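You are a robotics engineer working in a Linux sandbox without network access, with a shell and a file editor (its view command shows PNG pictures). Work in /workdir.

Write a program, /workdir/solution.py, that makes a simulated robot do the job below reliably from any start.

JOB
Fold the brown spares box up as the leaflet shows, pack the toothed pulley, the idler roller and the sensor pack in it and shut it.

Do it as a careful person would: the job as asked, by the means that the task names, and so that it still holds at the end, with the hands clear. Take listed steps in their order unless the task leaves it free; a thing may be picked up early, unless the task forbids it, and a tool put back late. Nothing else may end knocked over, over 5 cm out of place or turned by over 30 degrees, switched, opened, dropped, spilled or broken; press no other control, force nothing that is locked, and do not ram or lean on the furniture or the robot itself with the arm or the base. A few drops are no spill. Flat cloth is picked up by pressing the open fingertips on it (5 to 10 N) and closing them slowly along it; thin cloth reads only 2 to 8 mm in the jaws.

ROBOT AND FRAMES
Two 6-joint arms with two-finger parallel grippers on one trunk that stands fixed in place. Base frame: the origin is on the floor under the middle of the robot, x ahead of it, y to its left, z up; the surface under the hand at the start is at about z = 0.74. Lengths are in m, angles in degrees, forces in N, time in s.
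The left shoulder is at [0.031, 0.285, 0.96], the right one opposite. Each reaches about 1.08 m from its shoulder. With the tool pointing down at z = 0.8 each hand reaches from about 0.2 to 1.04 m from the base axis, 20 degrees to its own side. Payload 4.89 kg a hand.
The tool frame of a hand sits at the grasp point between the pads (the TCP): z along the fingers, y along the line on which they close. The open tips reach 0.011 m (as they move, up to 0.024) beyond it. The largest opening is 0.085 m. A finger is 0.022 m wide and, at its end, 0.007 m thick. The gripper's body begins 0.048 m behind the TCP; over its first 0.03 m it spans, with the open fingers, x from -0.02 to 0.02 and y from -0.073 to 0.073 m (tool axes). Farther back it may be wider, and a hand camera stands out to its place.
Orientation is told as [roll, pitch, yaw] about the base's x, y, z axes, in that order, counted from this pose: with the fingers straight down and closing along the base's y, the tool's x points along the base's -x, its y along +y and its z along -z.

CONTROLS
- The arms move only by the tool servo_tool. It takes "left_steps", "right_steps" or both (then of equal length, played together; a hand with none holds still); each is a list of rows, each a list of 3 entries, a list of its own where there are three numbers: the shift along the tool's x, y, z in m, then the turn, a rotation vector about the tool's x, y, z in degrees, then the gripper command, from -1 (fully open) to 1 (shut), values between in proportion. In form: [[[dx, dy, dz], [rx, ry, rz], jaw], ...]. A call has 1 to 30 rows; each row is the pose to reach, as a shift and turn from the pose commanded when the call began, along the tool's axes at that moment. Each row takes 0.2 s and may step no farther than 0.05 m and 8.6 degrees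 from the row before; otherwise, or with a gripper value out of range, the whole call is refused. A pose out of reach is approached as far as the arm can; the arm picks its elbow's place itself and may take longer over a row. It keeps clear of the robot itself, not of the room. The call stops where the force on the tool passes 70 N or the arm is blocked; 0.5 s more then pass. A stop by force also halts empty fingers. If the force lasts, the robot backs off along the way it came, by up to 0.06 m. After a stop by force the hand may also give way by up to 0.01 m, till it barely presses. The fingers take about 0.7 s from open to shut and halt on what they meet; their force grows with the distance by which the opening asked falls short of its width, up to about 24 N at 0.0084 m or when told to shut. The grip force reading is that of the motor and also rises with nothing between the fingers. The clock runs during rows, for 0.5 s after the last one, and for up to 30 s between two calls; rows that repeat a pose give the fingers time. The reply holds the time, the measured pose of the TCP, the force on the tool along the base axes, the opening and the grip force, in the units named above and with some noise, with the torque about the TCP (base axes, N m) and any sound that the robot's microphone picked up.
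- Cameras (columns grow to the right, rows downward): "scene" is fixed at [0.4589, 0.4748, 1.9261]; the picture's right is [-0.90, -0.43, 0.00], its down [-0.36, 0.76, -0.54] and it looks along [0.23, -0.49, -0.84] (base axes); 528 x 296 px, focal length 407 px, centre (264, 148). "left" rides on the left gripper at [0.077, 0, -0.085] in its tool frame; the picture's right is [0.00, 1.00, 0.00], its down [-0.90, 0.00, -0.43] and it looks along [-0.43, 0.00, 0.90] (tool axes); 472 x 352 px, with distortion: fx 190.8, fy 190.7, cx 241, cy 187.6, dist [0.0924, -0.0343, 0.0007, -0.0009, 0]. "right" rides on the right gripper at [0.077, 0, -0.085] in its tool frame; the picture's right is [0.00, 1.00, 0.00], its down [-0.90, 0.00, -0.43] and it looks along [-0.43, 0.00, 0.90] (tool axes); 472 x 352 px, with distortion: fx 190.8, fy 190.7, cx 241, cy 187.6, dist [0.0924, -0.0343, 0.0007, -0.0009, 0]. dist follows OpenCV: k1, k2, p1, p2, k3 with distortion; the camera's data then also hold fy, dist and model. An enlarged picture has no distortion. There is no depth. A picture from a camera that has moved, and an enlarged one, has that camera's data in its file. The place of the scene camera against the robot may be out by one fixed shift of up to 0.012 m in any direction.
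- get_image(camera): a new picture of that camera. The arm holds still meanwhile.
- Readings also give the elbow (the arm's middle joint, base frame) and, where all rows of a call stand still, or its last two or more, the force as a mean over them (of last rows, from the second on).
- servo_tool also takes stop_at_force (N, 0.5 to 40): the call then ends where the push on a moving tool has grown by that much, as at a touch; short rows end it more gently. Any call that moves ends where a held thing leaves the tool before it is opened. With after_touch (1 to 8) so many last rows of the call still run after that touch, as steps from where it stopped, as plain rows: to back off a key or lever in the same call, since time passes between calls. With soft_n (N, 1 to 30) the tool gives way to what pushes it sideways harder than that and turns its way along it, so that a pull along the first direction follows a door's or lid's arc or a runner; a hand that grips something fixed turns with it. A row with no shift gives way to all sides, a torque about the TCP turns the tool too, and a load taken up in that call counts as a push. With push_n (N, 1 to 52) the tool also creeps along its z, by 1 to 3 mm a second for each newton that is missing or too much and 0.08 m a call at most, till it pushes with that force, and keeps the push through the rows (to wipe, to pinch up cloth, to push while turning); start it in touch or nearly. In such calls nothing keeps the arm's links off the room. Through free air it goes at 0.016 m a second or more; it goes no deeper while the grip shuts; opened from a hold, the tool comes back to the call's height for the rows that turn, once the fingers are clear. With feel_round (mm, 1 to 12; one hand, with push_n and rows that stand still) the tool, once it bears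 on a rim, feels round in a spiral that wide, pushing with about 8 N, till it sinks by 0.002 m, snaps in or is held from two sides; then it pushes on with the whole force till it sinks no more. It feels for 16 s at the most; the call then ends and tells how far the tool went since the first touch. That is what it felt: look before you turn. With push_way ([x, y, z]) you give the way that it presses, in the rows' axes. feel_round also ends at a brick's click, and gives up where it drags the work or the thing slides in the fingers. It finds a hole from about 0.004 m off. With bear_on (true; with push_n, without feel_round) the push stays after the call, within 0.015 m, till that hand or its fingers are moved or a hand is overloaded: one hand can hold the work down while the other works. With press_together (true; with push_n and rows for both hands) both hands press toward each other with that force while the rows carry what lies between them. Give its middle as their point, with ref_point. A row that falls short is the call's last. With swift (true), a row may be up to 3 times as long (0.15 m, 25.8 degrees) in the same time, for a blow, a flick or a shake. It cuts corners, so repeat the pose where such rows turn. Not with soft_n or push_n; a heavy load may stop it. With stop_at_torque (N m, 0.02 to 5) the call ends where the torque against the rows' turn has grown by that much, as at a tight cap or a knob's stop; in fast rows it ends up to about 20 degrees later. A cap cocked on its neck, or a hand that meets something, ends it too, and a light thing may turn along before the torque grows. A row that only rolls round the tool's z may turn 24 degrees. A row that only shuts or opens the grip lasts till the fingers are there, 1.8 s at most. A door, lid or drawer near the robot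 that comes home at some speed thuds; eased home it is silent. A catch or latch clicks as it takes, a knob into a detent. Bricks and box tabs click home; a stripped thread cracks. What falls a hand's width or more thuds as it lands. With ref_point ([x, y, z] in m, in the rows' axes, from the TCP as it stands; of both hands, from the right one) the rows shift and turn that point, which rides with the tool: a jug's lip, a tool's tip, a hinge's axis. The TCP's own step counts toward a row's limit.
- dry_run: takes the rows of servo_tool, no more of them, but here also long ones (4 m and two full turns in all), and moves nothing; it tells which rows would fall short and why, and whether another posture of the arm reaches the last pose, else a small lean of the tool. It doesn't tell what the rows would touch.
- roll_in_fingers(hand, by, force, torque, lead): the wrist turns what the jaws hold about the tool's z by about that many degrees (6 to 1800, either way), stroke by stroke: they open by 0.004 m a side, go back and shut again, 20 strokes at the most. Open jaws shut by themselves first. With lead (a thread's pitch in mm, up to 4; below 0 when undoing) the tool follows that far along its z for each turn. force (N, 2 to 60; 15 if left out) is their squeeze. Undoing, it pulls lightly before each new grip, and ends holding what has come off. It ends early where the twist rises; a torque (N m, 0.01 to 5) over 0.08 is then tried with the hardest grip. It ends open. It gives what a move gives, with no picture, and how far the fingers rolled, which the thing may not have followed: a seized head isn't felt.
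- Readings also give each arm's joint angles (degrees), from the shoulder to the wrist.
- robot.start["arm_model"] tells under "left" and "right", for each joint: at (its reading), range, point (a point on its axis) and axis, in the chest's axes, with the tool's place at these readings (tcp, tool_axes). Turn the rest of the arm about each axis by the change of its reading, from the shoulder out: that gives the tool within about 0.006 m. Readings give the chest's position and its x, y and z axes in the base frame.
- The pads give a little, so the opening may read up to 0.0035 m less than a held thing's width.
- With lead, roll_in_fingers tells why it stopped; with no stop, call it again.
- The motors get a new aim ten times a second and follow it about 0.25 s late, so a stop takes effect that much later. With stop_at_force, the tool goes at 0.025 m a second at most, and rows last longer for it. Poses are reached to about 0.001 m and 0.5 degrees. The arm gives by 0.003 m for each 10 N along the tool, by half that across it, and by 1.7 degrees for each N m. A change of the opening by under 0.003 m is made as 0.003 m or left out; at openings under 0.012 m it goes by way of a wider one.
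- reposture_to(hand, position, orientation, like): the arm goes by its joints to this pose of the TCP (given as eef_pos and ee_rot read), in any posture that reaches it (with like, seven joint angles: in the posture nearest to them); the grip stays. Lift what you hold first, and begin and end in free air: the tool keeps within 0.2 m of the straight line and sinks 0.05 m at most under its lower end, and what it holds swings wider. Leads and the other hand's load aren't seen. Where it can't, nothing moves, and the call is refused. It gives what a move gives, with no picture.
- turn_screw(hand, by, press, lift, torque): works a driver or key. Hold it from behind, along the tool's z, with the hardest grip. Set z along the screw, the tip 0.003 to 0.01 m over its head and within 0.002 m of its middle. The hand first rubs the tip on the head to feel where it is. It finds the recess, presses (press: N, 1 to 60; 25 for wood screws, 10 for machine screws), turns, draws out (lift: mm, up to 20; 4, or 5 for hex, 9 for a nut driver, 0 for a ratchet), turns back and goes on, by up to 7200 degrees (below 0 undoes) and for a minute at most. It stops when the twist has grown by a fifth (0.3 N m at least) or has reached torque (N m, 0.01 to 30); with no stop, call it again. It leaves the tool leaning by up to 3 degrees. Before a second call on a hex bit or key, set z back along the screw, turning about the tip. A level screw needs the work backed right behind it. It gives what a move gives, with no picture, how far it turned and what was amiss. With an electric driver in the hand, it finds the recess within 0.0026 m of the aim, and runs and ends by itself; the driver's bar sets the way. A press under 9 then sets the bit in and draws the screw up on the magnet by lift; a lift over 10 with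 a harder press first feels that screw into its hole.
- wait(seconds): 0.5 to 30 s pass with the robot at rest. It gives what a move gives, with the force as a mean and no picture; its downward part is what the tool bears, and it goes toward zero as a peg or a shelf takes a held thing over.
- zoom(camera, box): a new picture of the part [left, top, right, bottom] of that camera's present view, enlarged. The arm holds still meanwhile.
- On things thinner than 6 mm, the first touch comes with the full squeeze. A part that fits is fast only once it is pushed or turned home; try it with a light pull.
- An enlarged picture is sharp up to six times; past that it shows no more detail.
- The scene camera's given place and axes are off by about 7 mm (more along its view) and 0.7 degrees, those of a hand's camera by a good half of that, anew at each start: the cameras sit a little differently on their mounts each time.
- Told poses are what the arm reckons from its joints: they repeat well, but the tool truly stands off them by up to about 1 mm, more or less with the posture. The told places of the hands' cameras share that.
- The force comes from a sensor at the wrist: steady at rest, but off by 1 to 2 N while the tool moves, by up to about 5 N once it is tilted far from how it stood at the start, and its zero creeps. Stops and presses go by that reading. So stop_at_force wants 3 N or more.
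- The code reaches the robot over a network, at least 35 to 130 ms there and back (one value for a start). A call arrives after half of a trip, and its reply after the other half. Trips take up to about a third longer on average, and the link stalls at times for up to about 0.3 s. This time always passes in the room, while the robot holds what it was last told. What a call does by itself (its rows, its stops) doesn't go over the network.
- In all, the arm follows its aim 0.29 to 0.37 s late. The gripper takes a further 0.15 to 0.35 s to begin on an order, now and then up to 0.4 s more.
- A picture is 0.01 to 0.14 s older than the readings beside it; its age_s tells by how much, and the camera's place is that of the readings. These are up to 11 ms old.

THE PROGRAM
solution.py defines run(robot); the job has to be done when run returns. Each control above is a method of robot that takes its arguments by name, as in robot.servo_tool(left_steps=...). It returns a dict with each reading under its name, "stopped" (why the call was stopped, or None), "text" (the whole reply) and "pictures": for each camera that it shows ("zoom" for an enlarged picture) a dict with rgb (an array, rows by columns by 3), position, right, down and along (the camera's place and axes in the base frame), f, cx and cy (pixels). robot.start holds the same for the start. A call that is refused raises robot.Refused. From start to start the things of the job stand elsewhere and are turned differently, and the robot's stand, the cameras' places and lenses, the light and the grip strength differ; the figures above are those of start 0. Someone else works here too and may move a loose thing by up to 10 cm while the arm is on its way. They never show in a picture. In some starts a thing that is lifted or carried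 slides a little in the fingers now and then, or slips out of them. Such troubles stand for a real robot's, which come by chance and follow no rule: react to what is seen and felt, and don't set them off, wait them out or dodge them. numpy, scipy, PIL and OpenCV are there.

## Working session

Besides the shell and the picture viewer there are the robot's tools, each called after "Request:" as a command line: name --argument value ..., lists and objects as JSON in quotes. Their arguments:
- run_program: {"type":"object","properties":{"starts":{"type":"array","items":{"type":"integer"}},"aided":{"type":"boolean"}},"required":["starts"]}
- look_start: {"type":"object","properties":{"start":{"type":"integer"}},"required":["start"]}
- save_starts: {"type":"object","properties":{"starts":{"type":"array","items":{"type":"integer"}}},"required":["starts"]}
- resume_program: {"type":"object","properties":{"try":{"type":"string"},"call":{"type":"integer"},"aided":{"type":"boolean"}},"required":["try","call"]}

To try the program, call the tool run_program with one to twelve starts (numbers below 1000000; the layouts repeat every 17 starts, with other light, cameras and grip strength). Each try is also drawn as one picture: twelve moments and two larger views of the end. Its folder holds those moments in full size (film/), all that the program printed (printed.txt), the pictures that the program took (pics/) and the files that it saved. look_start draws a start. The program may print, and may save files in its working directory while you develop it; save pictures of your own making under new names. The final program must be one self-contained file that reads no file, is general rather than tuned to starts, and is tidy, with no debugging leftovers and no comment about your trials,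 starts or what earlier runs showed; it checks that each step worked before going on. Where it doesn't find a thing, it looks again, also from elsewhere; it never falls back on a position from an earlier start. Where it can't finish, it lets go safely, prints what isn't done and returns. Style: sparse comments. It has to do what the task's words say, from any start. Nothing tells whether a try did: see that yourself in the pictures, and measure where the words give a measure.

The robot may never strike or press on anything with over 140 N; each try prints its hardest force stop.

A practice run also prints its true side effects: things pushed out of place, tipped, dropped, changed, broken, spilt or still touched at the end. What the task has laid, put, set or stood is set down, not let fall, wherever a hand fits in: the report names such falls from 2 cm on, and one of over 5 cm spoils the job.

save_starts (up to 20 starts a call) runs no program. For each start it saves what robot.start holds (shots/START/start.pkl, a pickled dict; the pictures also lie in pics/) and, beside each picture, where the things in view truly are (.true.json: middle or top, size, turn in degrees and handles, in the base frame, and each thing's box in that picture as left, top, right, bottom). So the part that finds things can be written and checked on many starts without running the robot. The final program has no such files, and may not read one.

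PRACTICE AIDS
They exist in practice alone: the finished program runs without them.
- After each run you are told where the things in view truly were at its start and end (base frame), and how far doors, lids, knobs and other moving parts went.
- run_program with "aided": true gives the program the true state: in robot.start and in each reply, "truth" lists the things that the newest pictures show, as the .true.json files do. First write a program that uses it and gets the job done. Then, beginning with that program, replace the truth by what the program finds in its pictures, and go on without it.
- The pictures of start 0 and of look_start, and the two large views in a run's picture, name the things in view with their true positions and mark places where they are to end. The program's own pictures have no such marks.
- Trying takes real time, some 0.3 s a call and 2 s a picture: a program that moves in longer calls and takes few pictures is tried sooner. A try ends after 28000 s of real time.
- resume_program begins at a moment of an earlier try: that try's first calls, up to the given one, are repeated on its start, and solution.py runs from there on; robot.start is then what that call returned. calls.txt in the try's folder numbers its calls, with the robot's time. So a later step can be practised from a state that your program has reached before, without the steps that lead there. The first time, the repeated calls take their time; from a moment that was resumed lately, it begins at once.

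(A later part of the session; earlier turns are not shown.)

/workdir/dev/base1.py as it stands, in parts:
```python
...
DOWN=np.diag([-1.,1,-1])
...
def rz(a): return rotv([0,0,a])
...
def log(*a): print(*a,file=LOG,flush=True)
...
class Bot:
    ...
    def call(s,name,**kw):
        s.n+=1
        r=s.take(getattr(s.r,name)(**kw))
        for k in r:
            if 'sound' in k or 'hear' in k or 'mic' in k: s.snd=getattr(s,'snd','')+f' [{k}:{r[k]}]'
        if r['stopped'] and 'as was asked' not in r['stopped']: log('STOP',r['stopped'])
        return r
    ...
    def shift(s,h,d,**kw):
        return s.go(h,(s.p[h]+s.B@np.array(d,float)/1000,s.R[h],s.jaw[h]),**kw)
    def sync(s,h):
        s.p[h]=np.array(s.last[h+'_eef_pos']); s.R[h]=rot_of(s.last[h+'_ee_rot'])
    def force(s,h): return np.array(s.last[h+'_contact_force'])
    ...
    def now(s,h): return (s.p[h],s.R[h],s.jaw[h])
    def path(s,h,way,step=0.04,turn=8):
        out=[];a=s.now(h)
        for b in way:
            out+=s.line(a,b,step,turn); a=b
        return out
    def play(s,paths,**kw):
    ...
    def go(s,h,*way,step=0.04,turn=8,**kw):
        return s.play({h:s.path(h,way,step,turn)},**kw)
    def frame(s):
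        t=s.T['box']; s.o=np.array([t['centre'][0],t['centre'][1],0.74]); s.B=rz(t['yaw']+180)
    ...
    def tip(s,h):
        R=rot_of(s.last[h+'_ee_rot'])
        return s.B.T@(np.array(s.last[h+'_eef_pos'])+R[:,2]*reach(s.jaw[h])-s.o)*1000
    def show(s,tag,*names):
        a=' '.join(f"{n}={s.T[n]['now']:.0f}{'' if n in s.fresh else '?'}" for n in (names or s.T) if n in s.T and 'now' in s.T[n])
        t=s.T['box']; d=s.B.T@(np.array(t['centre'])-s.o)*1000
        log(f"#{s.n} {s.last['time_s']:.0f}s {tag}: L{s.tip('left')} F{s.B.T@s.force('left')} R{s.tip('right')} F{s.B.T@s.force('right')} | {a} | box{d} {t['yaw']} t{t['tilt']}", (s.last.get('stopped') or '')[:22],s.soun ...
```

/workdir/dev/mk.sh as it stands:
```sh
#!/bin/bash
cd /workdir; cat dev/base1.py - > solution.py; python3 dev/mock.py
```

Request:
run_program --starts '[3]' --aided true

```text
start 3: the program ran to its end; ended at 35 s after 20 calls; force stops 0; side effects: spares box is still touched; picture: runs/008_start3/film.png
truly, at the start (base frame, m): brown spares box middle [0.65, -0.151, 0.741], turned -169.0 degrees; toothed pulley middle [0.625, 0.118, 0.75], turned -167.0 degrees; brown spares box inside top [0.65, -0.153, 0.743], turned -169.0 degrees; idler roller middle [0.855, 0.053, 0.75], turned 4.0 degrees; sensor pack middle [0.659, 0.209, 0.75], turned -80.0 degrees; brown spares box back wall middle [0.671, -0.262, 0.741], turned to -0.0 degrees (shut 90.0, open 0.0); brown spares box right back ear middle [0.555, -0.284, 0.741], turned to 0.0 degrees (shut 90.0, open 0.0); brown spares box left back ear middle [0.787, -0.24, 0.741], turned to 0.0 degrees (shut 90.0, open 0.0); brown spares box right side middle [0.534, -0.173, 0.741], turned to 0.0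 degrees (shut 90.0, open 0.0); brown spares box left side middle [0.766, -0.129, 0.741], turned to 0.0 degrees (shut 90.0, open 0.0); brown spares box lid middle [0.691, -0.368, 0.741], turned to 0.0 degrees (shut 90.0, open 0.0); brown spares box right lid wing middle [0.586, -0.392, 0.741], turned to 0.0 degrees (shut 90.0, open 0.0); brown spares box front wall middle [0.629, -0.04, 0.741], turned to -0.0 degrees (shut 90.0, open 0.0); brown spares box left lid wing middle [0.797, -0.352, 0.741], turned to 0.0 degrees (shut 90.0, open 0.0); leaflet middle [0.955, -0.231, 0.873], turned -95.0 degrees; brown spares box wall top middle [0.623, -0.01, 0.741], turned to -0.0 degrees (shut 90.0, open 0.0)
truly, at the end (base frame, m): brown spares box middle [0.657, -0.149, 0.741], turned -168.0 degrees; toothed pulley middle [0.625, 0.118, 0.75], turned -167.0 degrees; brown spares box inside top [0.657, -0.151, 0.743], turned -168.0 degrees; idler roller middle [0.855, 0.053, 0.75], turned 4.0 degrees; sensor pack middle [0.659, 0.209, 0.75], turned -80.0 degrees; brown spares box front wall middle [0.633, -0.039, 0.741], turned to 0.0 degrees (shut 90.0, open 0.0); brown spares box wall top middle [0.627, -0.009, 0.742], turned to -0.0 degrees (shut 90.0, open 0.0); brown spares box right side middle [0.541, -0.174, 0.742], turned to 0.9 degrees (shut 90.0, open 0.0); brown spares box inner wall middle [0.621, 0.019, 0.742], turned to -0.0 degrees (shut 90.0, open 0.0); brown spares box right front ear middle [0.518, -0.064, 0.742], turned to 0.0 degrees (shut 90.0, open 0.0); brown spares box right back ear middle [0.565, -0.284, 0.742], turned to 0.0 degrees (shut 90.0, open 0.0); brown spares box left front ear middle [0.749, -0.015, 0.742], turned to 0.0 degrees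 (shut 90.0, open 0.0); brown spares box left side middle [0.772, -0.125, 0.741], turned to 0.0 degrees (shut 90.0, open 0.0); brown spares box back wall middle [0.68, -0.26, 0.741], turned to 0.0 degrees (shut 90.0, open 0.0); brown spares box left back ear middle [0.796, -0.235, 0.742], turned to 0.0 degrees (shut 90.0, open 0.0); brown spares box right lid wing middle [0.598, -0.392, 0.742], turned to 0.0 degrees (shut 90.0, open 0.0)
truly, parts that move: brown spares box back wall turns from 90 (shut) to 0 (open) degrees: -0 at the start, -0 to -0 on the way, 0 at the end; brown spares box right back ear turns from 90 (shut) to 0 (open) degrees: 0 at the start, 0 to 0 on the way, 0 at the end; brown spares box left back ear turns from 90 (shut) to 0 (open) degrees: 0 at the start, 0 to 0 on the way, 0 at the end; brown spares box right side turns from 90 (shut) to 0 (open) degrees: 0 at the start, 0 to 0.9 on the way, 0.9 at the end; brown spares box left side turns from 90 (shut) to 0 (open) degrees: 0 at the start, 0 to 0 on the way, 0 at the end; brown spares box lid turns from 90 (shut) to 0 (open) degrees: 0 at the start, 0 to 0 on the way, 0 at the end; brown spares box right lid wing turns from 90 (shut) to 0 (open) degrees: 0 at the start, 0 to 0 on the way, 0 at the end; brown spares box front wall turns from 90 (shut) to 0 (open) degrees: -0 at the start, -0 to -0 on the way, 0 at the end
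```

```bash
cd /workdir; cat log.txt
```

```text
STOP touch
#4 8s hold: L[  0.  60. -10.] F[0. 0. 0.] R[-165.  -20.   12.] F[0. 0. 0.] | RS=0 | box[0. 0. 1.] -169.0 t0  
STOP touch
#5 12s table: L[  0.  60. -10.] F[0. 0. 0.] R[-165.  -20.   -5.] F[0. 0. 0.] | RS=0 | box[0. 0. 1.] -169.0 t0 touch 
#6 12s up: L[  0.  60. -10.] F[0. 0. 0.] R[-160.   -20.    -4.3] F[0. 0. 0.] | RS=0 | box[0. 0. 1.] -169.0 t0  
STOP touch
#7 15s edge: L[  0.  60. -10.] F[0. 0. 0.] R[-150.   -20.    -4.3] F[0. 0. 0.] | RS=0 | box[0. 0. 1.] -169.0 t0 touch 
#8 16s a0: L[  0.  60. -10.] F[0. 0. 0.] R[-148.5  -20.    -4.3] F[0. 0. 0.] | RS=0 RB=0 | box[0. 0. 1.] -169.0 t0  
#9 17s a3: L[  0.  60. -10.] F[0. 0. 0.] R[-148.4  -20.    -2. ] F[0. 0. 0.] | RS=0 RB=0 | box[0. 0. 1.] -169.0 t0  
#10 17s a6: L[  0.  60. -10.] F[0. 0. 0.] R[-148.2  -20.     0.2] F[0. 0. 0.] | RS=0 RB=0 | box[0. 0. 1.] -169.0 t0  
#11 18s a10: L[  0.  60. -10.] F[0. 0. 0.] R[-147.8  -20.     3.2] F[0. 0. 0.] | RS=0 RB=0 | box[0. 0. 1.] -169.0 t0  
#12 19s a15: L[  0.  60. -10.] F[0. 0. 0.] R[-146.9  -20.     6.9] F[0. 0. 0.] | RS=0 RB=0 | box[0. 0. 1.] -169.0 t0  
#13 20s a20: L[  0.  60. -10.] F[0. 0. 0.] R[-145.7  -20.    10.4] F[0. 0. 0.] | RS=0 RB=0 | box[0. 0. 1.] -169.0 t0  
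#14 21s a30: L[  0.  60. -10.] F[0. 0. 0.] R[-142.3  -20.    17.2] F[0. 0. 0.] | RS=0 RB=0 | box[0. 0. 1.] -169.0 t0  
#15 23s a40: L[  0.  60. -10.] F[0. 0. 0.] R[-137.7  -20.    23.3] F[0. 0. 0.] | RS=0 RB=0 | box[0. 0. 1.] -169.0 t0  
#16 24s a50: L[  0.  60. -10.] F[0. 0. 0.] R[-132.1  -20.    28.4] F[0. 0. 0.] | RS=0 RB=0 | box[0. 0. 1.] -169.0 t0  
#18 25s rel: L[  0.  60. -10.] F[0. 0. 0.] R[-170.  -20.   30.] F[0. 0. 0.] | RS=0 RB=0 | box[0. 0. 1.] -169.0 t0  
#19 25s w: L[  0.  60. -10.] F[0. 0. 0.] R[-170.  -20.   30.] F[0. 0. 0.] | RS=0 | box[0. 0. 1.] -169.0 t0  
```

```bash
cd /workdir; rm log.txt; cat > dev/pr.sh <<'E'
#!/bin/bash
d=$(ls -d /workdir/runs/* | tail -1); echo $d; cat $(find $d -name log.txt)
E
sed -i 's#; python3 dev/mock.py#; cd /tmp; python3 /workdir/dev/mock.py $1#' dev/mk.sh; dev/pr.sh
```

```text
/workdir/runs/008_start3
#4 8s hold: L[ 0.1 60.1  4.2] F[-3.6  2.   8.4] R[-165.8  -19.5   12.4] F[ 0.2 -0.2  0.9] | RS=0 | box[0. 0. 1.] -169.0 t0  
#5 12s table: L[ 0.3 59.9  5. ] F[-1.4  0.3  1.5] R[-166.2  -19.3   -0.4] F[0. 0. 1.] | RS=0 | box[0. 0. 1.] -169.0 t0 stopped in row 16 (rig 
#6 13s up: L[ 0.3 59.9  5. ] F[-1.5  0.1  1.4] R[-159.7  -20.5   -0.3] F[-0.8 -0.   0.7] | RS=0 | box[0. 0. 1.] -169.0 t0  
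#7 16s edge: L[ 0.5 60.2  5. ] F[-0.7  1.3  1.7] R[-150.5  -20.5    0.4] F[-1.2 -0.5  0.6] | RS=0 | box[5.1 0.  1. ] -168.0 t0  
#8 17s a0: L[ 0.5 60.1  5. ] F[-0.4  1.   1.6] R[-149.1  -20.7    0.4] F[-2.  -0.4  0.1] | RS=0 RF=0 RB=0 | box[ 6.1 -0.2  1. ] -168.0 t0  
#9 18s a3: L[ 0.3 60.2  5. ] F[-0.8  1.2  1.6] R[-148.2  -20.2    2.4] F[-1.2  0.  -0.4] | RS=1 RF=0 RB=0 | box[7.3 0.6 1. ] -168.0 t0  
#10 19s a6: L[ 0.4 60.2  5. ] F[-0.9  1.4  1.7] R[-148.2  -20.2    4.6] F[0.  0.1 0.1] | RS=1 RF=0 RB=0 | box[7.3 0.6 1. ] -168.0 t0  
#11 20s a10: L[ 0.4 60.1  5. ] F[-0.9  1.5  1.5] R[-148.3  -20.3    7.9] F[-0.3 -0.   0.1] | RS=1 RF=0 RB=0 | box[7.3 0.6 1. ] -168.0 t0  
#12 22s a15: L[ 0.4 60.1  5. ] F[-1.   1.2  1.7] R[-147.4  -20.4   11.6] F[-0.  -0.1 -0.1] | RS=1 RF=0 RB=0 | box[7.3 0.6 1. ] -168.0 t0  
#13 23s a20: L[ 0.4 60.1  5. ] F[-1.3  1.4  1.7] R[-146.   -20.4   15.2] F[ 0.1 -0.  -0.2] | RS=1 RF=0 RB=0 | box[7.3 0.6 1. ] -168.0 t0  
#14 24s a30: L[ 0.4 60.1  5. ] F[-1.   1.2  1.7] R[-142.5  -20.6   21.5] F[ 0.1  0.1 -0.3] | RS=1 RF=0 RB=0 | box[7.3 0.6 1. ] -168.0 t0  
#15 26s a40: L[ 0.4 60.1  5. ] F[-1.3  1.4  1.8] R[-137.9  -20.2   28.1] F[ 0.  -0.3  0.2] | RS=1 RF=0 RB=0 | box[7.3 0.6 1. ] -168.0 t0  
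#16 28s a50: L[ 0.4 60.1  5. ] F[-1.1  1.1  1.6] R[-131.8  -20.2   33.2] F[0.2 0.6 0. ] | RS=1 RF=0 RB=0 | box[7.3 0.6 1. ] -168.0 t0  
#18 29s rel: L[ 0.4 60.1  5. ] F[-1.   0.8  1.6] R[-169.1  -20.    30.1] F[ 0.5 -0.2  0.1] | RS=1 RF=0 RB=0 | box[7.3 0.6 1. ] -168.0 t0  
#19 35s w: L[ 0.4 60.1  5. ] F[-1.1  0.8  1.5] R[-169.2  -20.    30.1] F[ 0.6 -0.3  0.3] | RS=1 | box[7.3 0.6 1. ] -168.0 t0  
```

```bash
cd /workdir; cat >> dev/base1.py <<'E'
    def hold(s,h,n=15):
        R=s.R[h]
        return s.play({h:[s.now(h)]*8},push_n=n,bear_on=True,push_way=(R.T@np.array([0,0,-1.])).tolist())
E
dev/mk.sh <<'E'
def run(robot):
    b=Bot(robot); b.frame(); P=b.pose
    b.play({'left':b.path('left',[P((0,60,150),0,(0,25)),P((0,60,15),0,(0,25))]),'right':b.path('right',[P((-165,-20,150)),P((-165,-20,12))])})
    b.call('get_image',camera='right')
    b.go('left',P((0,60,6),0,(0,25)),step=0.004)
    b.hold('left',20); b.show('hold','RS')
    b.go('right',P((-165,-20,-5)),step=0.001,stop_at_force=3); b.show('table','RS')
    z=b.tip('right')[2]
    b.go('right',P((-160,-20,z+1))); b.show('up','RS')
    b.go('right',P((-150,-20,z+1)),step=0.001,stop_at_force=4); b.show('edge','RS')
    x=b.tip('right')[0]
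    r=-91.5-(x+11)-1.5
    for a in (0,3,6,10,15,20,30,40,50):
        t=np.radians(a)
        b.go('right',P((-91.5-11-r*np.cos(t),-20,z+1+r*np.sin(t)-a*0.05)),step=0.002); b.show(f'a{a}','RS','RF','RB')
    b.call('get_image',camera='right')
    b.go('right',P((-170,-20,30)),step=0.01); b.show('rel','RS','RF','RB')
    b.call('wait',seconds=5); b.show('w','RS')
    b.call('get_image',camera='right')
E
```

```text
mock ok 16 calls 25 s
```

Request:
run_program --starts '[3]' --aided true

```text
start 3: the program ran to its end; ended at 36 s after 20 calls; force stops 0; side effects: spares box is still touched; picture: runs/009_start3/film.png
truly, at the start (base frame, m): brown spares box middle [0.65, -0.151, 0.741], turned -169.0 degrees; toothed pulley middle [0.625, 0.118, 0.75], turned -167.0 degrees; brown spares box inside top [0.65, -0.153, 0.743], turned -169.0 degrees; idler roller middle [0.855, 0.053, 0.75], turned 4.0 degrees; sensor pack middle [0.659, 0.209, 0.75], turned -80.0 degrees; brown spares box back wall middle [0.671, -0.262, 0.741], turned to -0.0 degrees (shut 90.0, open 0.0); brown spares box right back ear middle [0.555, -0.284, 0.741], turned to 0.0 degrees (shut 90.0, open 0.0); brown spares box left back ear middle [0.787, -0.24, 0.741], turned to 0.0 degrees (shut 90.0, open 0.0); brown spares box right side middle [0.534, -0.173, 0.741], turned to 0.0 degrees (shut 90.0, open 0.0); brown spares box left side middle [0.766, -0.129, 0.741], turned to 0.0 degrees (shut 90.0, open 0.0); brown spares box lid middle [0.691, -0.368, 0.741], turned to 0.0 degrees (shut 90.0, open 0.0); brown spares box right lid wing middle [0.586, -0.392, 0.741], turned to 0.0 degrees (shut 90.0, open 0.0); brown spares box front wall middle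 [0.629, -0.04, 0.741], turned to -0.0 degrees (shut 90.0, open 0.0); brown spares box left lid wing middle [0.797, -0.352, 0.741], turned to 0.0 degrees (shut 90.0, open 0.0); leaflet middle [0.955, -0.231, 0.873], turned -95.0 degrees; brown spares box wall top middle [0.623, -0.01, 0.741], turned to -0.0 degrees (shut 90.0, open 0.0)
truly, at the end (base frame, m): brown spares box middle [0.651, -0.151, 0.741], turned -169.0 degrees; toothed pulley middle [0.625, 0.118, 0.75], turned -167.0 degrees; brown spares box inside top [0.651, -0.153, 0.743], turned -169.0 degrees; idler roller middle [0.855, 0.053, 0.75], turned 4.0 degrees; sensor pack middle [0.659, 0.209, 0.75], turned -80.0 degrees; brown spares box front wall middle [0.629, -0.04, 0.741], turned to 0.0 degrees (shut 90.0, open 0.0); brown spares box wall top middle [0.624, -0.011, 0.742], turned to -0.0 degrees (shut 90.0, open 0.0); brown spares box right side middle [0.535, -0.174, 0.742], turned to 1.3 degrees (shut 90.0, open 0.0); brown spares box inner wall middle [0.618, 0.018, 0.742], turned to -0.0 degrees (shut 90.0, open 0.0); brown spares box right back ear middle [0.556, -0.284, 0.742], turned to 0.0 degrees (shut 90.0, open 0.0); brown spares box right front ear middle [0.514, -0.063, 0.742], turned to 0.0 degrees (shut 90.0, open 0.0); brown spares box left front ear middle [0.745, -0.019, 0.742], turned to 0.0 degrees (shut 90.0, open 0.0); brown spares box left side middle [0.767, -0.129, 0.741], turned to 0.0 degrees (shut 90.0, open 0.0); brown spares box back wall middle [0.672, -0.263, 0.741], turned to 0.0 degrees (shut 90.0, open 0.0); brown spares box left back ear middle [0.788, -0.24, 0.742], turned to 0.0 degrees (shut 90.0, open 0.0); brown spares box right lid wing middle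 [0.588, -0.392, 0.741], turned to 0.0 degrees (shut 90.0, open 0.0)
truly, parts that move: brown spares box back wall turns from 90 (shut) to 0 (open) degrees: -0 at the start, -0 to -0 on the way, 0 at the end; brown spares box right back ear turns from 90 (shut) to 0 (open) degrees: 0 at the start, 0 to 0 on the way, 0 at the end; brown spares box left back ear turns from 90 (shut) to 0 (open) degrees: 0 at the start, 0 to 0 on the way, 0 at the end; brown spares box right side turns from 90 (shut) to 0 (open) degrees: 0 at the start, 0 to 1.4 on the way, 1.3 at the end; brown spares box left side turns from 90 (shut) to 0 (open) degrees: 0 at the start, 0 to 0 on the way, 0 at the end; brown spares box lid turns from 90 (shut) to 0 (open) degrees: 0 at the start, 0 to 0 on the way, 0 at the end; brown spares box right lid wing turns from 90 (shut) to 0 (open) degrees: 0 at the start, 0 to 0 on the way, 0 at the end; brown spares box front wall turns from 90 (shut) to 0 (open) degrees: -0 at the start, -0 to -0 on the way, 0 at the end
```

```bash
cd /workdir; dev/pr.sh
```

```text
/workdir/runs/009_start3
#4 8s hold: L[ 0.3 59.8  3.8] F[-6.2  4.7 19.1] R[-166.2  -19.8   12.7] F[-0.3  0.2  0.6] | RS=0 | box[0. 0. 1.] -169.0 t0  
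#5 12s table: L[ 0.4 59.7  3.8] F[-5.6  4.4 19. ] R[-165.8  -19.8   -0.2] F[ 0.2 -0.1  0.9] | RS=0 | box[0. 0. 1.] -169.0 t0 stopped in row 16 (rig 
#6 13s up: L[ 0.5 59.7  3.8] F[-5.3  4.5 19.1] R[-160.   -19.9    0.1] F[-0.9 -0.2  0.5] | RS=0 | box[0. 0. 1.] -169.0 t0  
#7 15s edge: L[ 1.1 59.6  4. ] F[-4.6  3.4 19.1] R[-155.4  -19.5    0.4] F[-0.3 -0.6  0.1] | RS=0 | box[ 1.  -0.2  1. ] -169.0 t0 stopped in row 9 (righ 
#8 16s a0: L[ 1.1 59.6  4. ] F[-4.1  3.4 18.8] R[-155.1  -20.5    0.5] F[-2.8  0.8  0.3] | RS=0 RF=0 RB=0 | box[ 1.  -0.2  1. ] -169.0 t0  
#9 17s a3: L[ 1.1 59.6  4. ] F[-4.1  3.2 18.7] R[-154.7  -20.8    3.5] F[-2.7 -0.7  0.1] | RS=1 RF=0 RB=0 | box[ 1.  -0.2  1. ] -169.0 t0  
#10 19s a6: L[ 1.1 59.6  4. ] F[-4.2  3.3 18.8] R[-153.3  -20.3    6. ] F[0.8 0.3 0.3] | RS=1 RF=0 RB=0 | box[ 1.  -0.2  1. ] -169.0 t0  
#11 20s a10: L[ 1.1 59.6  4. ] F[-4.1  2.9 18.9] R[-152.4  -20.4    9.8] F[0.2 0.9 0.2] | RS=1 RF=0 RB=0 | box[ 1.  -0.2  1. ] -169.0 t0  
#12 21s a15: L[ 1.1 59.5  4. ] F[-4.   3.2 18.9] R[-152.   -20.3   13.1] F[-0.2  0.2  0.1] | RS=1 RF=0 RB=0 | box[ 1.  -0.2  1. ] -169.0 t0  
#13 23s a20: L[ 1.2 59.5  4. ] F[-3.9  3.3 19.1] R[-150.8  -20.5   16.7] F[ 0.5 -0.7  0. ] | RS=1 RF=0 RB=0 | box[ 1.  -0.2  1. ] -169.0 t0  
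#14 25s a30: L[ 1.2 59.5  4. ] F[-4.2  3.2 18.7] R[-146.9  -19.9   24.8] F[0.3 0.4 0.5] | RS=1 RF=0 RB=0 | box[ 1.  -0.2  1. ] -169.0 t0  
#15 26s a40: L[ 1.2 59.4  4. ] F[-3.9  3.1 18.7] R[-142.1  -20.5   31.4] F[-0.  -0.6 -0.4] | RS=1 RF=0 RB=0 | box[ 1.  -0.2  1. ] -169.0 t0  
#16 28s a50: L[ 1.2 59.4  4. ] F[-3.7  2.8 18.5] R[-135.4  -19.9   37.6] F[-0.7 -0.5  0.1] | RS=1 RF=0 RB=0 | box[ 1.  -0.2  1. ] -169.0 t0  
#18 30s rel: L[ 1.3 59.4  4. ] F[-3.   3.2 20.2] R[-169.9  -20.7   29.9] F[0.5 0.5 0.6] | RS=1 RF=0 RB=0 | box[ 1.  -0.2  1. ] -169.0 t0  
#19 36s w: L[ 1.3 59.4  4. ] F[-3.1  3.  20.2] R[-169.8  -20.7   29.9] F[0.7 0.5 0.7] | RS=1 | box[ 1.  -0.2  1. ] -169.0 t0  
```

```bash
cd /workdir; dev/mk.sh <<'E'
def run(robot):
    b=Bot(robot); b.frame(); P=b.pose
    Q=lambda x,z,l=4: P((x,-30,z),-90,(-l,0),-1,(0,42.5))
    b.play({'left':b.path('left',[P((30,70,150),0,(10,25)),P((30,70,15),0,(10,25))]),'right':b.path('right',[Q(-155,150),Q(-155,12)])})
    b.call('get_image',camera='right')
    b.go('left',P((30,70,6),0,(10,25)),step=0.004)
    b.hold('left',25); b.show('hold','RS')
    b.go('right',Q(-155,-5),step=0.001,stop_at_force=3); b.show('table','RS')
    z=b.tip('right')[2]-42.5*np.sin(np.radians(4))
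    log(z)
    b.go('right',Q(-148,z+1)); b.show('up','RS')
    way=lambda: (b.R['right'].T@b.B@np.array([1.,0,0])).tolist()
    b.play({'right':[b.now('right')]*5},push_n=7,push_way=way()); b.show('edge','RS')
    for k in range(8):
        b.shift('right',(0,0,2 if k<3 else 4),step=0.001,push_n=7 if k<5 else 4,push_way=way()); b.show(f'k{k}','RS','RF','RB')
    b.call('get_image',camera='right')
    b.shift('right',(-20,0,0),step=0.01); b.show('rel','RS','RF','RB')
    b.call('wait',seconds=5); b.show('w','RS')
    b.call('get_image',camera='right')
E
python3 -c "
exec(open('dev/base1.py').read().replace('log.txt','/tmp/l.txt'))
print(rz(-90)@DOWN)"
```

```text
mock ok 15 calls 25 s
[[-0.  1.  0.]
 [ 1.  0.  0.]
 [ 0.  0. -1.]]
```

```bash
cd /workdir; sed -i 's/P((x,-30,z),-90,/P((x,-30,z),90,/' solution.py; grep -n "Q=" solution.py
```

```text
85:    Q=lambda x,z,l=4: P((x,-30,z),90,(-l,0),-1,(0,42.5))
```

Request:
run_program --starts '[3]' --aided true

```text
start 3: the program ran to its end; ended at 36 s after 19 calls; force stops 0; side effects: spares box is still touched; picture: runs/010_start3/film.png
truly, at the start (base frame, m): brown spares box middle [0.65, -0.151, 0.741], turned -169.0 degrees; toothed pulley middle [0.625, 0.118, 0.75], turned -167.0 degrees; brown spares box inside top [0.65, -0.153, 0.743], turned -169.0 degrees; idler roller middle [0.855, 0.053, 0.75], turned 4.0 degrees; sensor pack middle [0.659, 0.209, 0.75], turned -80.0 degrees; brown spares box back wall middle [0.671, -0.262, 0.741], turned to -0.0 degrees (shut 90.0, open 0.0); brown spares box right back ear middle [0.555, -0.284, 0.741], turned to 0.0 degrees (shut 90.0, open 0.0); brown spares box left back ear middle [0.787, -0.24, 0.741], turned to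 0.0 degrees (shut 90.0, open 0.0); brown spares box right side middle [0.534, -0.173, 0.741], turned to 0.0 degrees (shut 90.0, open 0.0); brown spares box left side middle [0.766, -0.129, 0.741], turned to 0.0 degrees (shut 90.0, open 0.0); brown spares box lid middle [0.691, -0.368, 0.741], turned to 0.0 degrees (shut 90.0, open 0.0); brown spares box right lid wing middle [0.586, -0.392, 0.741], turned to 0.0 degrees (shut 90.0, open 0.0); brown spares box front wall middle [0.629, -0.04, 0.741], turned to -0.0 degrees (shut 90.0, open 0.0); brown spares box left lid wing middle [0.797, -0.352, 0.741], turned to 0.0 degrees (shut 90.0, open 0.0); leaflet middle [0.955, -0.231, 0.873], turned -95.0 degrees; brown spares box wall top middle [0.623, -0.01, 0.741], turned to -0.0 degrees (shut 90.0, open 0.0)
truly, at the end (base frame, m): brown spares box middle [0.651, -0.151, 0.741], turned -169.0 degrees; toothed pulley middle [0.625, 0.118, 0.75], turned -167.0 degrees; brown spares box inside top [0.651, -0.153, 0.743], turned -169.0 degrees; idler roller middle [0.855, 0.053, 0.75], turned 4.0 degrees; sensor pack middle [0.659, 0.209, 0.75], turned -80.0 degrees; brown spares box front wall middle [0.63, -0.04, 0.741], turned to 0.0 degrees (shut 90.0, open 0.0); brown spares box right side middle [0.535, -0.173, 0.742], turned to 0.0 degrees (shut 90.0, open 0.0); brown spares box wall top middle [0.624, -0.011, 0.742], turned to -0.0 degrees (shut 90.0, open 0.0); brown spares box left front ear middle [0.746, -0.019, 0.742], turned to 0.0 degrees (shut 90.0, open 0.0); brown spares box inner wall middle [0.619, 0.018, 0.742], turned to -0.0 degrees (shut 90.0, open 0.0); brown spares box right back ear middle [0.556, -0.284, 0.742], turned to 0.0 degrees (shut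 90.0, open 0.0); brown spares box back wall middle [0.672, -0.263, 0.742], turned to 0.0 degrees (shut 90.0, open 0.0); brown spares box left side middle [0.767, -0.13, 0.741], turned to 0.0 degrees (shut 90.0, open 0.0); brown spares box right front ear middle [0.514, -0.063, 0.742], turned to 0.0 degrees (shut 90.0, open 0.0); brown spares box right lid wing middle [0.586, -0.392, 0.742], turned to -0.0 degrees (shut 90.0, open 0.0); brown spares box lid middle [0.692, -0.369, 0.742], turned to -0.0 degrees (shut 90.0, open 0.0)
truly, parts that move: brown spares box back wall turns from 90 (shut) to 0 (open) degrees: -0 at the start, -0 to -0 on the way, 0 at the end; brown spares box right back ear turns from 90 (shut) to 0 (open) degrees: 0 at the start, 0 to 0 on the way, 0 at the end; brown spares box left back ear turns from 90 (shut) to 0 (open) degrees: 0 at the start, 0 to 0 on the way, 0 at the end; brown spares box right side turns from 90 (shut) to 0 (open) degrees: 0 at the start, 0 to 0 on the way, 0 at the end; brown spares box left side turns from 90 (shut) to 0 (open) degrees: 0 at the start, 0 to 0 on the way, 0 at the end; brown spares box lid turns from 90 (shut) to 0 (open) degrees: 0 at the start, 0 to 0 on the way, -0 at the end; brown spares box right lid wing turns from 90 (shut) to 0 (open) degrees: 0 at the start, 0 to 0 on the way, -0 at the end; brown spares box front wall turns from 90 (shut) to 0 (open) degrees: -0 at the start, -0 to -0 on the way, 0 at the end
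```

```bash
cd /workdir; dev/pr.sh
```

```text
/workdir/runs/010_start3
#4 8s hold: L[30.4 70.   5.1] F[-8.1  5.3 24.3] R[-113.3  -29.5   15.5] F[ 0.5 -0.2  0.2] | RS=0 | box[0. 0. 1.] -169.0 t0  
#5 12s table: L[30.6 69.9  5.1] F[-7.4  5.  24.2] R[-113.4  -29.2    2.8] F[-0.3  0.3 -0.4] | RS=0 | box[0. 0. 1.] -169.0 t0 stopped in row 16 (rig 
-0.1391604861606286
#6 13s up: L[30.7 69.8  5.1] F[-7.2  4.8 24.1] R[-105.5  -30.7    3.9] F[-0.4  0.8 -0.4] | RS=0 | box[0. 0. 1.] -169.0 t0  
#7 15s edge: L[30.8 69.7  5.1] F[-6.9  4.4 24.1] R[-98.7 -30.7   5.2] F[-1.8 -0.2  2.6] | RS=-0 | box[0. 0. 1.] -169.0 t0  
#8 16s k0: L[30.8 69.7  5.1] F[-6.8  4.5 24. ] R[-96.3 -30.6   5.8] F[-0.   0.3  0.1] | RS=-0 RF=0 RB=0 | box[0. 0. 1.] -169.0 t0  
#9 18s k1: L[30.9 69.7  5.1] F[-6.8  4.5 24.2] R[-90.3 -31.    7.5] F[ 0.2 -1.  -0.5] | RS=-0 RF=0 RB=0 | box[0. 0. 1.] -169.0 t0  
#10 19s k2: L[30.9 69.7  5.1] F[-6.5  4.1 24.4] R[-83.7 -30.2   9.8] F[-0.   0.3  0.1] | RS=-0 RF=0 RB=0 | box[0. 0. 1.] -169.0 t0  
#11 21s k3: L[31.  69.7  4.9] F[-6.4  4.3 24.1] R[-74.1 -30.4  13.7] F[-0.2 -0.6 -0.5] | RS=-0 RF=0 RB=0 | box[0. 0. 1.] -169.0 t0  
#12 23s k4: L[31.  69.6  5. ] F[-6.3  3.9 23.9] R[-64.  -30.8  18.2] F[ 0.1 -0.1 -0.6] | RS=0 RF=0 RB=0 | box[0. 0. 1.] -169.0 t0  
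#13 24s k5: L[31.1 69.6  4.9] F[-6.1  3.8 23.9] R[-58.7 -31.   21.6] F[-0.   0.3 -0.1] | RS=0 RF=0 RB=0 | box[0. 0. 1.] -169.0 t0  
#14 26s k6: L[31.2 69.5  4.9] F[-6.   3.8 23.7] R[-53.3 -30.7  26. ] F[-0.3 -0.8  0.4] | RS=0 RF=0 RB=0 | box[ 1.  -0.2  1. ] -169.0 t0  
#15 28s k7: L[31.2 69.5  4.9] F[-6.1  3.6 24.1] R[-47.8 -31.   30.1] F[-0.4 -0.4 -0.2] | RS=0 RF=0 RB=0 | box[ 1.  -0.2  1. ] -169.0 t0  
#17 30s rel: L[31.2 69.5  4.9] F[-5.6  3.4 23.6] R[-67.9 -30.8  29.7] F[ 0.6 -0.2 -0.2] | RS=0 RF=0 RB=0 | box[ 1.  -0.2  1. ] -169.0 t0  
#18 35s w: L[31.4 69.4  4.9] F[-5.3  3.1 23.6] R[-67.8 -30.7  29.7] F[0.7 0.1 0. ] | RS=0 | box[ 1.  -0.2  1. ] -169.0 t0  
```

```bash
cd /workdir; dev/mk.sh <<'E'
def run(robot):
    b=Bot(robot); b.frame(); P=b.pose
    b.play({'left':b.path('left',[P((30,70,150),0,(10,25)),P((30,70,15),0,(10,25))]),'right':b.path('right',[P((-170,-30,150)),P((-170,-30,30))])})
    b.call('get_image',camera='right')
    b.go('left',P((30,70,6),0,(10,25)),step=0.004)
    b.hold('left',30)
    def sh(tag):
        b.call('wait',seconds=0.5)
        log(tag,b.tip('right'),b.B.T@b.force('right'),b.T['RS']['now'])
    def trial(name,Q,d):
        log('==',name)
        b.go('right',Q(-152,30)); b.go('right',Q(-152,6))
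        b.go('right',Q(-152,-5),step=0.001,stop_at_force=3); sh('table')
        b.shift('right',(4,0,-0.2),step=0.001)
        b.shift('right',(8,0,0),step=0.001,stop_at_force=4); sh('touch')
        b.shift('right',(d,0,0),step=0.001); sh('push')
        for k in (1,1,1,2,3,4):
            b.shift('right',(0.1*k,0,k),step=0.0005); sh('up')
        b.shift('right',(-15,0,0),step=0.01); sh('rel')
        b.shift('right',(0,0,20))
        return b.T['RS']['now']>4
    if trial('inner',lambda x,z:P((x,-30,z),90,(-2.5,0),-1,(0,42.5)),3):return
    if trial('narrow',lambda x,z:P((x,-30,z),0,(0,0),1,(-11,0)),3):return
    if trial('back',lambda x,z:P((x,-30,z),90,(0,0),1,(0,-7)),3):return
E
```

```text
mock ok 45 calls 73 s
```

Request:
run_program --starts '[3]' --aided true

```text
start 3: the program ran to its end; ended at 120 s after 76 calls; force stops 0; side effects: spares box is still touched; picture: runs/011_start3/film.png
truly, at the start (base frame, m): brown spares box middle [0.65, -0.151, 0.741], turned -169.0 degrees; toothed pulley middle [0.625, 0.118, 0.75], turned -167.0 degrees; brown spares box inside top [0.65, -0.153, 0.743], turned -169.0 degrees; idler roller middle [0.855, 0.053, 0.75], turned 4.0 degrees; sensor pack middle [0.659, 0.209, 0.75], turned -80.0 degrees; brown spares box back wall middle [0.671, -0.262, 0.741], turned to -0.0 degrees (shut 90.0, open 0.0); brown spares box right back ear middle [0.555, -0.284, 0.741], turned to 0.0 degrees (shut 90.0, open 0.0); brown spares box left back ear middle [0.787, -0.24, 0.741], turned to 0.0 degrees (shut 90.0, open 0.0); brown spares box right side middle [0.534, -0.173, 0.741], turned to 0.0 degrees (shut 90.0, open 0.0); brown spares box left side middle [0.766, -0.129, 0.741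], turned to 0.0 degrees (shut 90.0, open 0.0); brown spares box lid middle [0.691, -0.368, 0.741], turned to 0.0 degrees (shut 90.0, open 0.0); brown spares box right lid wing middle [0.586, -0.392, 0.741], turned to 0.0 degrees (shut 90.0, open 0.0); brown spares box front wall middle [0.629, -0.04, 0.741], turned to -0.0 degrees (shut 90.0, open 0.0); brown spares box left lid wing middle [0.797, -0.352, 0.741], turned to 0.0 degrees (shut 90.0, open 0.0); leaflet middle [0.955, -0.231, 0.873], turned -95.0 degrees; brown spares box wall top middle [0.623, -0.01, 0.741], turned to -0.0 degrees (shut 90.0, open 0.0)
truly, at the end (base frame, m): brown spares box middle [0.653, -0.152, 0.741], turned -169.0 degrees; toothed pulley middle [0.625, 0.118, 0.75], turned -167.0 degrees; brown spares box inside top [0.653, -0.153, 0.743], turned -169.0 degrees; idler roller middle [0.855, 0.053, 0.75], turned 4.0 degrees; sensor pack middle [0.659, 0.209, 0.75], turned -80.0 degrees; brown spares box front wall middle [0.631, -0.041, 0.742], turned to 0.1 degrees (shut 90.0, open 0.0); brown spares box wall top middle [0.626, -0.011, 0.742], turned to -0.0 degrees (shut 90.0, open 0.0); brown spares box right side middle [0.537, -0.174, 0.742], turned to 0.4 degrees (shut 90.0, open 0.0); brown spares box left front ear middle [0.747, -0.019, 0.742], turned to 0.1 degrees (shut 90.0, open 0.0); brown spares box inner wall middle [0.62, 0.018, 0.742], turned to -0.0 degrees (shut 90.0, open 0.0); brown spares box right back ear middle [0.559, -0.285, 0.742], turned to -0.0 degrees (shut 90.0, open 0.0); brown spares box left side middle [0.769, -0.129, 0.742], turned to 0.1 degrees (shut 90.0, open 0.0); brown spares box right front ear middle [0.516, -0.064, 0.742], turned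 to 0.0 degrees (shut 90.0, open 0.0); brown spares box back wall middle [0.675, -0.263, 0.742], turned to 0.0 degrees (shut 90.0, open 0.0); brown spares box left back ear middle [0.79, -0.24, 0.742], turned to 0.0 degrees (shut 90.0, open 0.0); brown spares box right lid wing middle [0.59, -0.393, 0.742], turned to -0.0 degrees (shut 90.0, open 0.0)
truly, parts that move: brown spares box back wall turns from 90 (shut) to 0 (open) degrees: -0 at the start, -0 to -0 on the way, 0 at the end; brown spares box right back ear turns from 90 (shut) to 0 (open) degrees: 0 at the start, 0 to 0 on the way, -0 at the end; brown spares box left back ear turns from 90 (shut) to 0 (open) degrees: 0 at the start, 0 to 0 on the way, 0 at the end; brown spares box right side turns from 90 (shut) to 0 (open) degrees: 0 at the start, 0 to 3.4 on the way, 0.4 at the end; brown spares box left side turns from 90 (shut) to 0 (open) degrees: 0 at the start, 0 to 0.1 on the way, 0.1 at the end; brown spares box lid turns from 90 (shut) to 0 (open) degrees: 0 at the start, 0 to 0 on the way, 0 at the end; brown spares box right lid wing turns from 90 (shut) to 0 (open) degrees: 0 at the start, 0 to 0 on the way, -0 at the end; brown spares box front wall turns from 90 (shut) to 0 (open) degrees: -0 at the start, -0 to 0.1 on the way, 0.1 at the end
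```

```bash
cd /workdir; dev/pr.sh
```

```text
/workdir/runs/011_start3
== inner
table [-109.7  -30.3    1.6] [0.1 0.5 0.4] 0.0
touch [-101.3  -29.8    1.4] [-2.8  0.9  2.2] 0.0
push [-100.3  -30.3    1.2] [-7.4 -0.6  2.9] -0.0
up [-100.   -30.5    1.4] [-5.3 -0.8  1. ] 0.0
up [-99.9 -30.7   2. ] [-5.  -1.2 -0.2] 0.8
up [-99.8 -30.8   2.7] [-4.9 -1.5 -0.5] 1.5
up [-99.  -30.5   4.8] [-4.5 -2.2 -1.1] 3.4
up [-97.9 -30.    8.9] [ 0.1 -0.  -0.1] 0.4
up [-98.1 -29.   13. ] [ 0.3 -0.1  0. ] 0.4
rel [-112.8  -28.9   12.7] [ 1.  -0.1  0. ] 0.4
== narrow
table [-162.8  -29.9    0.2] [0.7 0.3 0.8] 0.4
touch [-157.4  -29.9   -0.2] [-0.7 -0.6  1.2] 0.4
push [-155.   -30.    -0.4] [-1.3 -0.7  1.8] 0.4
up [-155.   -29.7    0.4] [-0.2 -0.7  0.3] 0.4
up [-154.8  -30.9    1.8] [-0.  -0.2  0.1] 0.4
up [-154.4  -30.     2. ] [-0.1  0.1  0.1] 0.4
up [-154.4  -29.6    4.3] [ 0.1 -0.6 -0.2] 0.4
up [-154.5  -30.5    7.4] [-0.3  0.8  0.2] 0.4
up [-153.9  -29.9   11.5] [0.2 0.1 0.1] 0.4
rel [-168.6  -30.4   11.6] [ 0.5  0.1 -0.1] 0.4
== back
table [-158.2  -30.4   -0.5] [-0.1  0.5  1.4] 0.4
touch [-153.8  -29.5   -0.4] [-0.3 -0.3  1.6] 0.4
push [-151.5  -29.4   -0.2] [-0.4 -0.2  2.7] 0.4
up [-151.1  -29.3    0.1] [-0.2 -0.2  1. ] 0.4
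up [-151.2  -29.8    0.9] [-0.1  0.1  0.7] 0.4
up [-151.3  -29.7    2.2] [-0.5  0.5  0.1] 0.4
up [-150.6  -29.8    4. ] [-0.4  0.1 -0.2] 0.4
up [-150.7  -29.8    7.5] [ 0.1 -0.5 -0.2] 0.4
up [-150.3  -30.5   11.1] [-0.3 -0.6  0.3] 0.4
rel [-165.   -29.8   11.9] [0.2 0.1 0.7] 0.4
```

```bash
cd /workdir; dev/mk.sh <<'E'
def run(robot):
    b=Bot(robot); b.frame(); P=b.pose
    b.play({'left':b.path('left',[P((30,50,150),0,(10,25)),P((30,50,15),0,(10,25))]),'right':b.path('right',[P((-170,-30,150)),P((-170,-30,30))])})
    b.call('get_image',camera='right')
    b.go('left',P((30,50,6),0,(10,25)),step=0.004)
    b.hold('left',40)
    def sh(tag):
        b.call('wait',seconds=0.5)
        log(tag,b.tip('right'),b.B.T@b.force('right'),b.T['RS']['now'],b.B.T@(np.array(b.T['box']['centre'])-b.o)*1000)
    def trial(name,Q,d):
        log('==',name); b.frame()
        b.go('right',Q(-150,30)); b.go('right',Q(-150,6)); b.call('wait',seconds=0.5); b.sync('right')
        b.go('right',Q(-149,-0.3),step=0.001); sh('table')
        for a in (0,2,4,7,10,15,20,30,40):
            t=np.radians(a); r=53-d*(1 if a<25 else 0.6)
            b.go('right',Q(-91.5-r*np.cos(t),-0.3+r*np.sin(t)),step=0.001); sh(f'a{a}')
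            if a>5 and b.T['RS']['now']<2: break
        b.shift('right',(-25,0,0),step=0.01); sh('rel')
        b.shift('right',(0,0,20))
        return b.T['RS']['now']>4
    if trial('narrow',lambda x,z:P((x,-30,z),0,(0,0),1,(-11,0)),4):return
    if trial('back',lambda x,z:P((x,-30,z),90,(0,0),1,(0,-7)),4):return
    if trial('inner',lambda x,z:P((x,-30,z),90,(-2.5,0),-1,(0,42.5)),6):return
E
```

```text
mock ok 30 calls 41 s
```

Request:
run_program --starts '[3]' --aided true

```text
start 3: the program ran to its end; ended at 92 s after 64 calls; force stops 0; side effects: spares box is still touched; picture: runs/012_start3/film.png
truly, at the start (base frame, m): brown spares box middle [0.65, -0.151, 0.741], turned -169.0 degrees; toothed pulley middle [0.625, 0.118, 0.75], turned -167.0 degrees; brown spares box inside top [0.65, -0.153, 0.743], turned -169.0 degrees; idler roller middle [0.855, 0.053, 0.75], turned 4.0 degrees; sensor pack middle [0.659, 0.209, 0.75], turned -80.0 degrees; brown spares box back wall middle [0.671, -0.262, 0.741], turned to -0.0 degrees (shut 90.0, open 0.0); brown spares box right back ear middle [0.555, -0.284, 0.741], turned to 0.0 degrees (shut 90.0, open 0.0); brown spares box left back ear middle [0.787, -0.24, 0.741], turned to 0.0 degrees (shut 90.0, open 0.0); brown spares box right side middle [0.534, -0.173, 0.741], turned to 0.0 degrees (shut 90.0, open 0.0); brown spares box left side middle [0.766, -0.129, 0.741], turned to 0.0 degrees (shut 90.0, open 0.0); brown spares box lid middle [0.691, -0.368, 0.741], turned to 0.0 degrees (shut 90.0, open 0.0); brown spares box right lid wing middle [0.586, -0.392, 0.741], turned to 0.0 degrees (shut 90.0, open 0.0); brown spares box front wall middle [0.629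, -0.04, 0.741], turned to -0.0 degrees (shut 90.0, open 0.0); brown spares box left lid wing middle [0.797, -0.352, 0.741], turned to 0.0 degrees (shut 90.0, open 0.0); leaflet middle [0.955, -0.231, 0.873], turned -95.0 degrees; brown spares box wall top middle [0.623, -0.01, 0.741], turned to -0.0 degrees (shut 90.0, open 0.0)
truly, at the end (base frame, m): brown spares box middle [0.655, -0.152, 0.741], turned -169.0 degrees; toothed pulley middle [0.625, 0.118, 0.75], turned -167.0 degrees; brown spares box inside top [0.656, -0.153, 0.743], turned -169.0 degrees; idler roller middle [0.855, 0.053, 0.75], turned 4.0 degrees; sensor pack middle [0.659, 0.209, 0.75], turned -80.0 degrees; brown spares box right side middle [0.54, -0.175, 0.742], turned to 0.6 degrees (shut 90.0, open 0.0); brown spares box front wall middle [0.633, -0.041, 0.742], turned to 0.1 degrees (shut 90.0, open 0.0); brown spares box wall top middle [0.627, -0.011, 0.742], turned to -0.0 degrees (shut 90.0, open 0.0); brown spares box right back ear middle [0.562, -0.285, 0.742], turned to -0.0 degrees (shut 90.0, open 0.0); brown spares box left front ear middle [0.749, -0.018, 0.742], turned to 0.1 degrees (shut 90.0, open 0.0); brown spares box left side middle [0.771, -0.128, 0.741], turned to 0.1 degrees (shut 90.0, open 0.0); brown spares box inner wall middle [0.621, 0.018, 0.742], turned to -0.0 degrees (shut 90.0, open 0.0); brown spares box right front ear middle [0.517, -0.065, 0.742], turned to 0.0 degrees (shut 90.0, open 0.0); brown spares box back wall middle [0.678, -0.263, 0.741], turned to 0.0 degrees (shut 90.0, open 0.0); brown spares box left back ear middle [0.794, -0.238, 0.742], turned to 0.0 degrees (shut 90.0, open 0.0); brown spares box right lid wing middle [0.595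, -0.393, 0.742], turned to -0.0 degrees (shut 90.0, open 0.0)
truly, parts that move: brown spares box back wall turns from 90 (shut) to 0 (open) degrees: -0 at the start, -0 to -0 on the way, 0 at the end; brown spares box right back ear turns from 90 (shut) to 0 (open) degrees: 0 at the start, 0 to 0 on the way, -0 at the end; brown spares box left back ear turns from 90 (shut) to 0 (open) degrees: 0 at the start, 0 to 0 on the way, 0 at the end; brown spares box right side turns from 90 (shut) to 0 (open) degrees: 0 at the start, 0 to 15.6 on the way, 0.6 at the end; brown spares box left side turns from 90 (shut) to 0 (open) degrees: 0 at the start, 0 to 0.1 on the way, 0.1 at the end; brown spares box lid turns from 90 (shut) to 0 (open) degrees: 0 at the start, 0 to 0 on the way, 0 at the end; brown spares box right lid wing turns from 90 (shut) to 0 (open) degrees: 0 at the start, 0 to 0 on the way, -0 at the end; brown spares box front wall turns from 90 (shut) to 0 (open) degrees: -0 at the start, -0 to 0.1 on the way, 0.1 at the end
```

```bash
cd /workdir; dev/pr.sh
```

```text
/workdir/runs/012_start3
== narrow
table [-159.6  -30.     0. ] [-0.2  0.6  0.3] 0.0 [0. 0. 1.]
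a0 [-154.4  -30.3   -0.3] [-8.  -2.4  1.5] 0.0 [ 1.  -0.2  1. ]
a2 [-153.8  -31.2    0.1] [-6.4 -1.3  0.1] 0.6 [ 1.8 -1.4  1. ]
a4 [-153.5  -30.9    2. ] [-6.  -2.3 -0.7] 2.6 [ 1.8 -1.4  1. ]
a7 [-153.   -30.2    4.3] [-5.5 -0.9 -0.8] 4.0 [ 1.8 -1.4  1. ]
a10 [-150.2  -30.     7.7] [ 0.1 -0.2 -0.3] 1.0 [ 1.8 -1.4  1. ]
rel [-174.8  -30.5    8.2] [ 1.  -0.1  0.2] 1.0 [ 1.8 -1.4  1. ]
== back
table [-156.3  -30.3    0. ] [0.9 0.1 0.6] 1.0 [ 1.  -0.2  1. ]
a0 [-149.3  -30.    -0.4] [-4.4  0.8  0.2] 0.8 [ 1.  -0.2  1. ]
a2 [-149.3  -30.1    0.4] [-3.6 -1.7 -0.5] 1.6 [ 1.  -0.2  1. ]
a4 [-149.2  -30.2    2.2] [-3.5 -1.9 -1. ] 3.4 [ 1.  -0.2  1. ]
a7 [-148.9  -30.     4.7] [-4.1 -0.9 -2.1] 5.9 [ 1.  -0.2  1. ]
a10 [-146.5  -30.3    8.1] [-0.6 -0.2 -0.4] 0.2 [ 1.  -0.2  1. ]
rel [-171.7  -30.2    8.3] [ 0.9  0.1 -0.4] 0.2 [ 1.  -0.2  1. ]
== inner
table [-106.7  -29.1    1.4] [ 0.  -0.5  0.4] 0.2 [0. 0. 1.]
a0 [-100.   -29.9    1. ] [-12.   -3.3   1.4] 0.2 [ 1.  -0.2  1. ]
a2 [-99.8 -30.3   1.6] [-11.6  -3.2  -0.1] 0.8 [ 1.  -0.2  1. ]
a4 [-99.4 -30.4   3. ] [-10.9  -3.1   0.4] 2.3 [ 2.  -0.4  1. ]
a7 [-98.8 -30.6   5.6] [-11.6  -2.8  -0.1] 5.1 [ 2.  -0.4  1. ]
a10 [-98.7 -30.3   7.8] [-9.9 -4.4 -1.9] 7.4 [ 2.  -0.4  1. ]
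a15 [-97.6 -30.6  11.9] [-10.6  -3.2  -1.1] 12.1 [ 2.  -0.4  1. ]
a20 [-96.2 -30.2  15.5] [-10.4  -3.2  -1.4] 15.6 [ 2.  -0.4  1. ]
a30 [-92.3 -29.4  26.1] [ 0.4 -0.4  0. ] 0.6 [ 2.  -0.4  1. ]
rel [-116.9  -29.7   26.1] [0.1 0.1 0.2] 0.6 [ 2.  -0.4  1. ]
```

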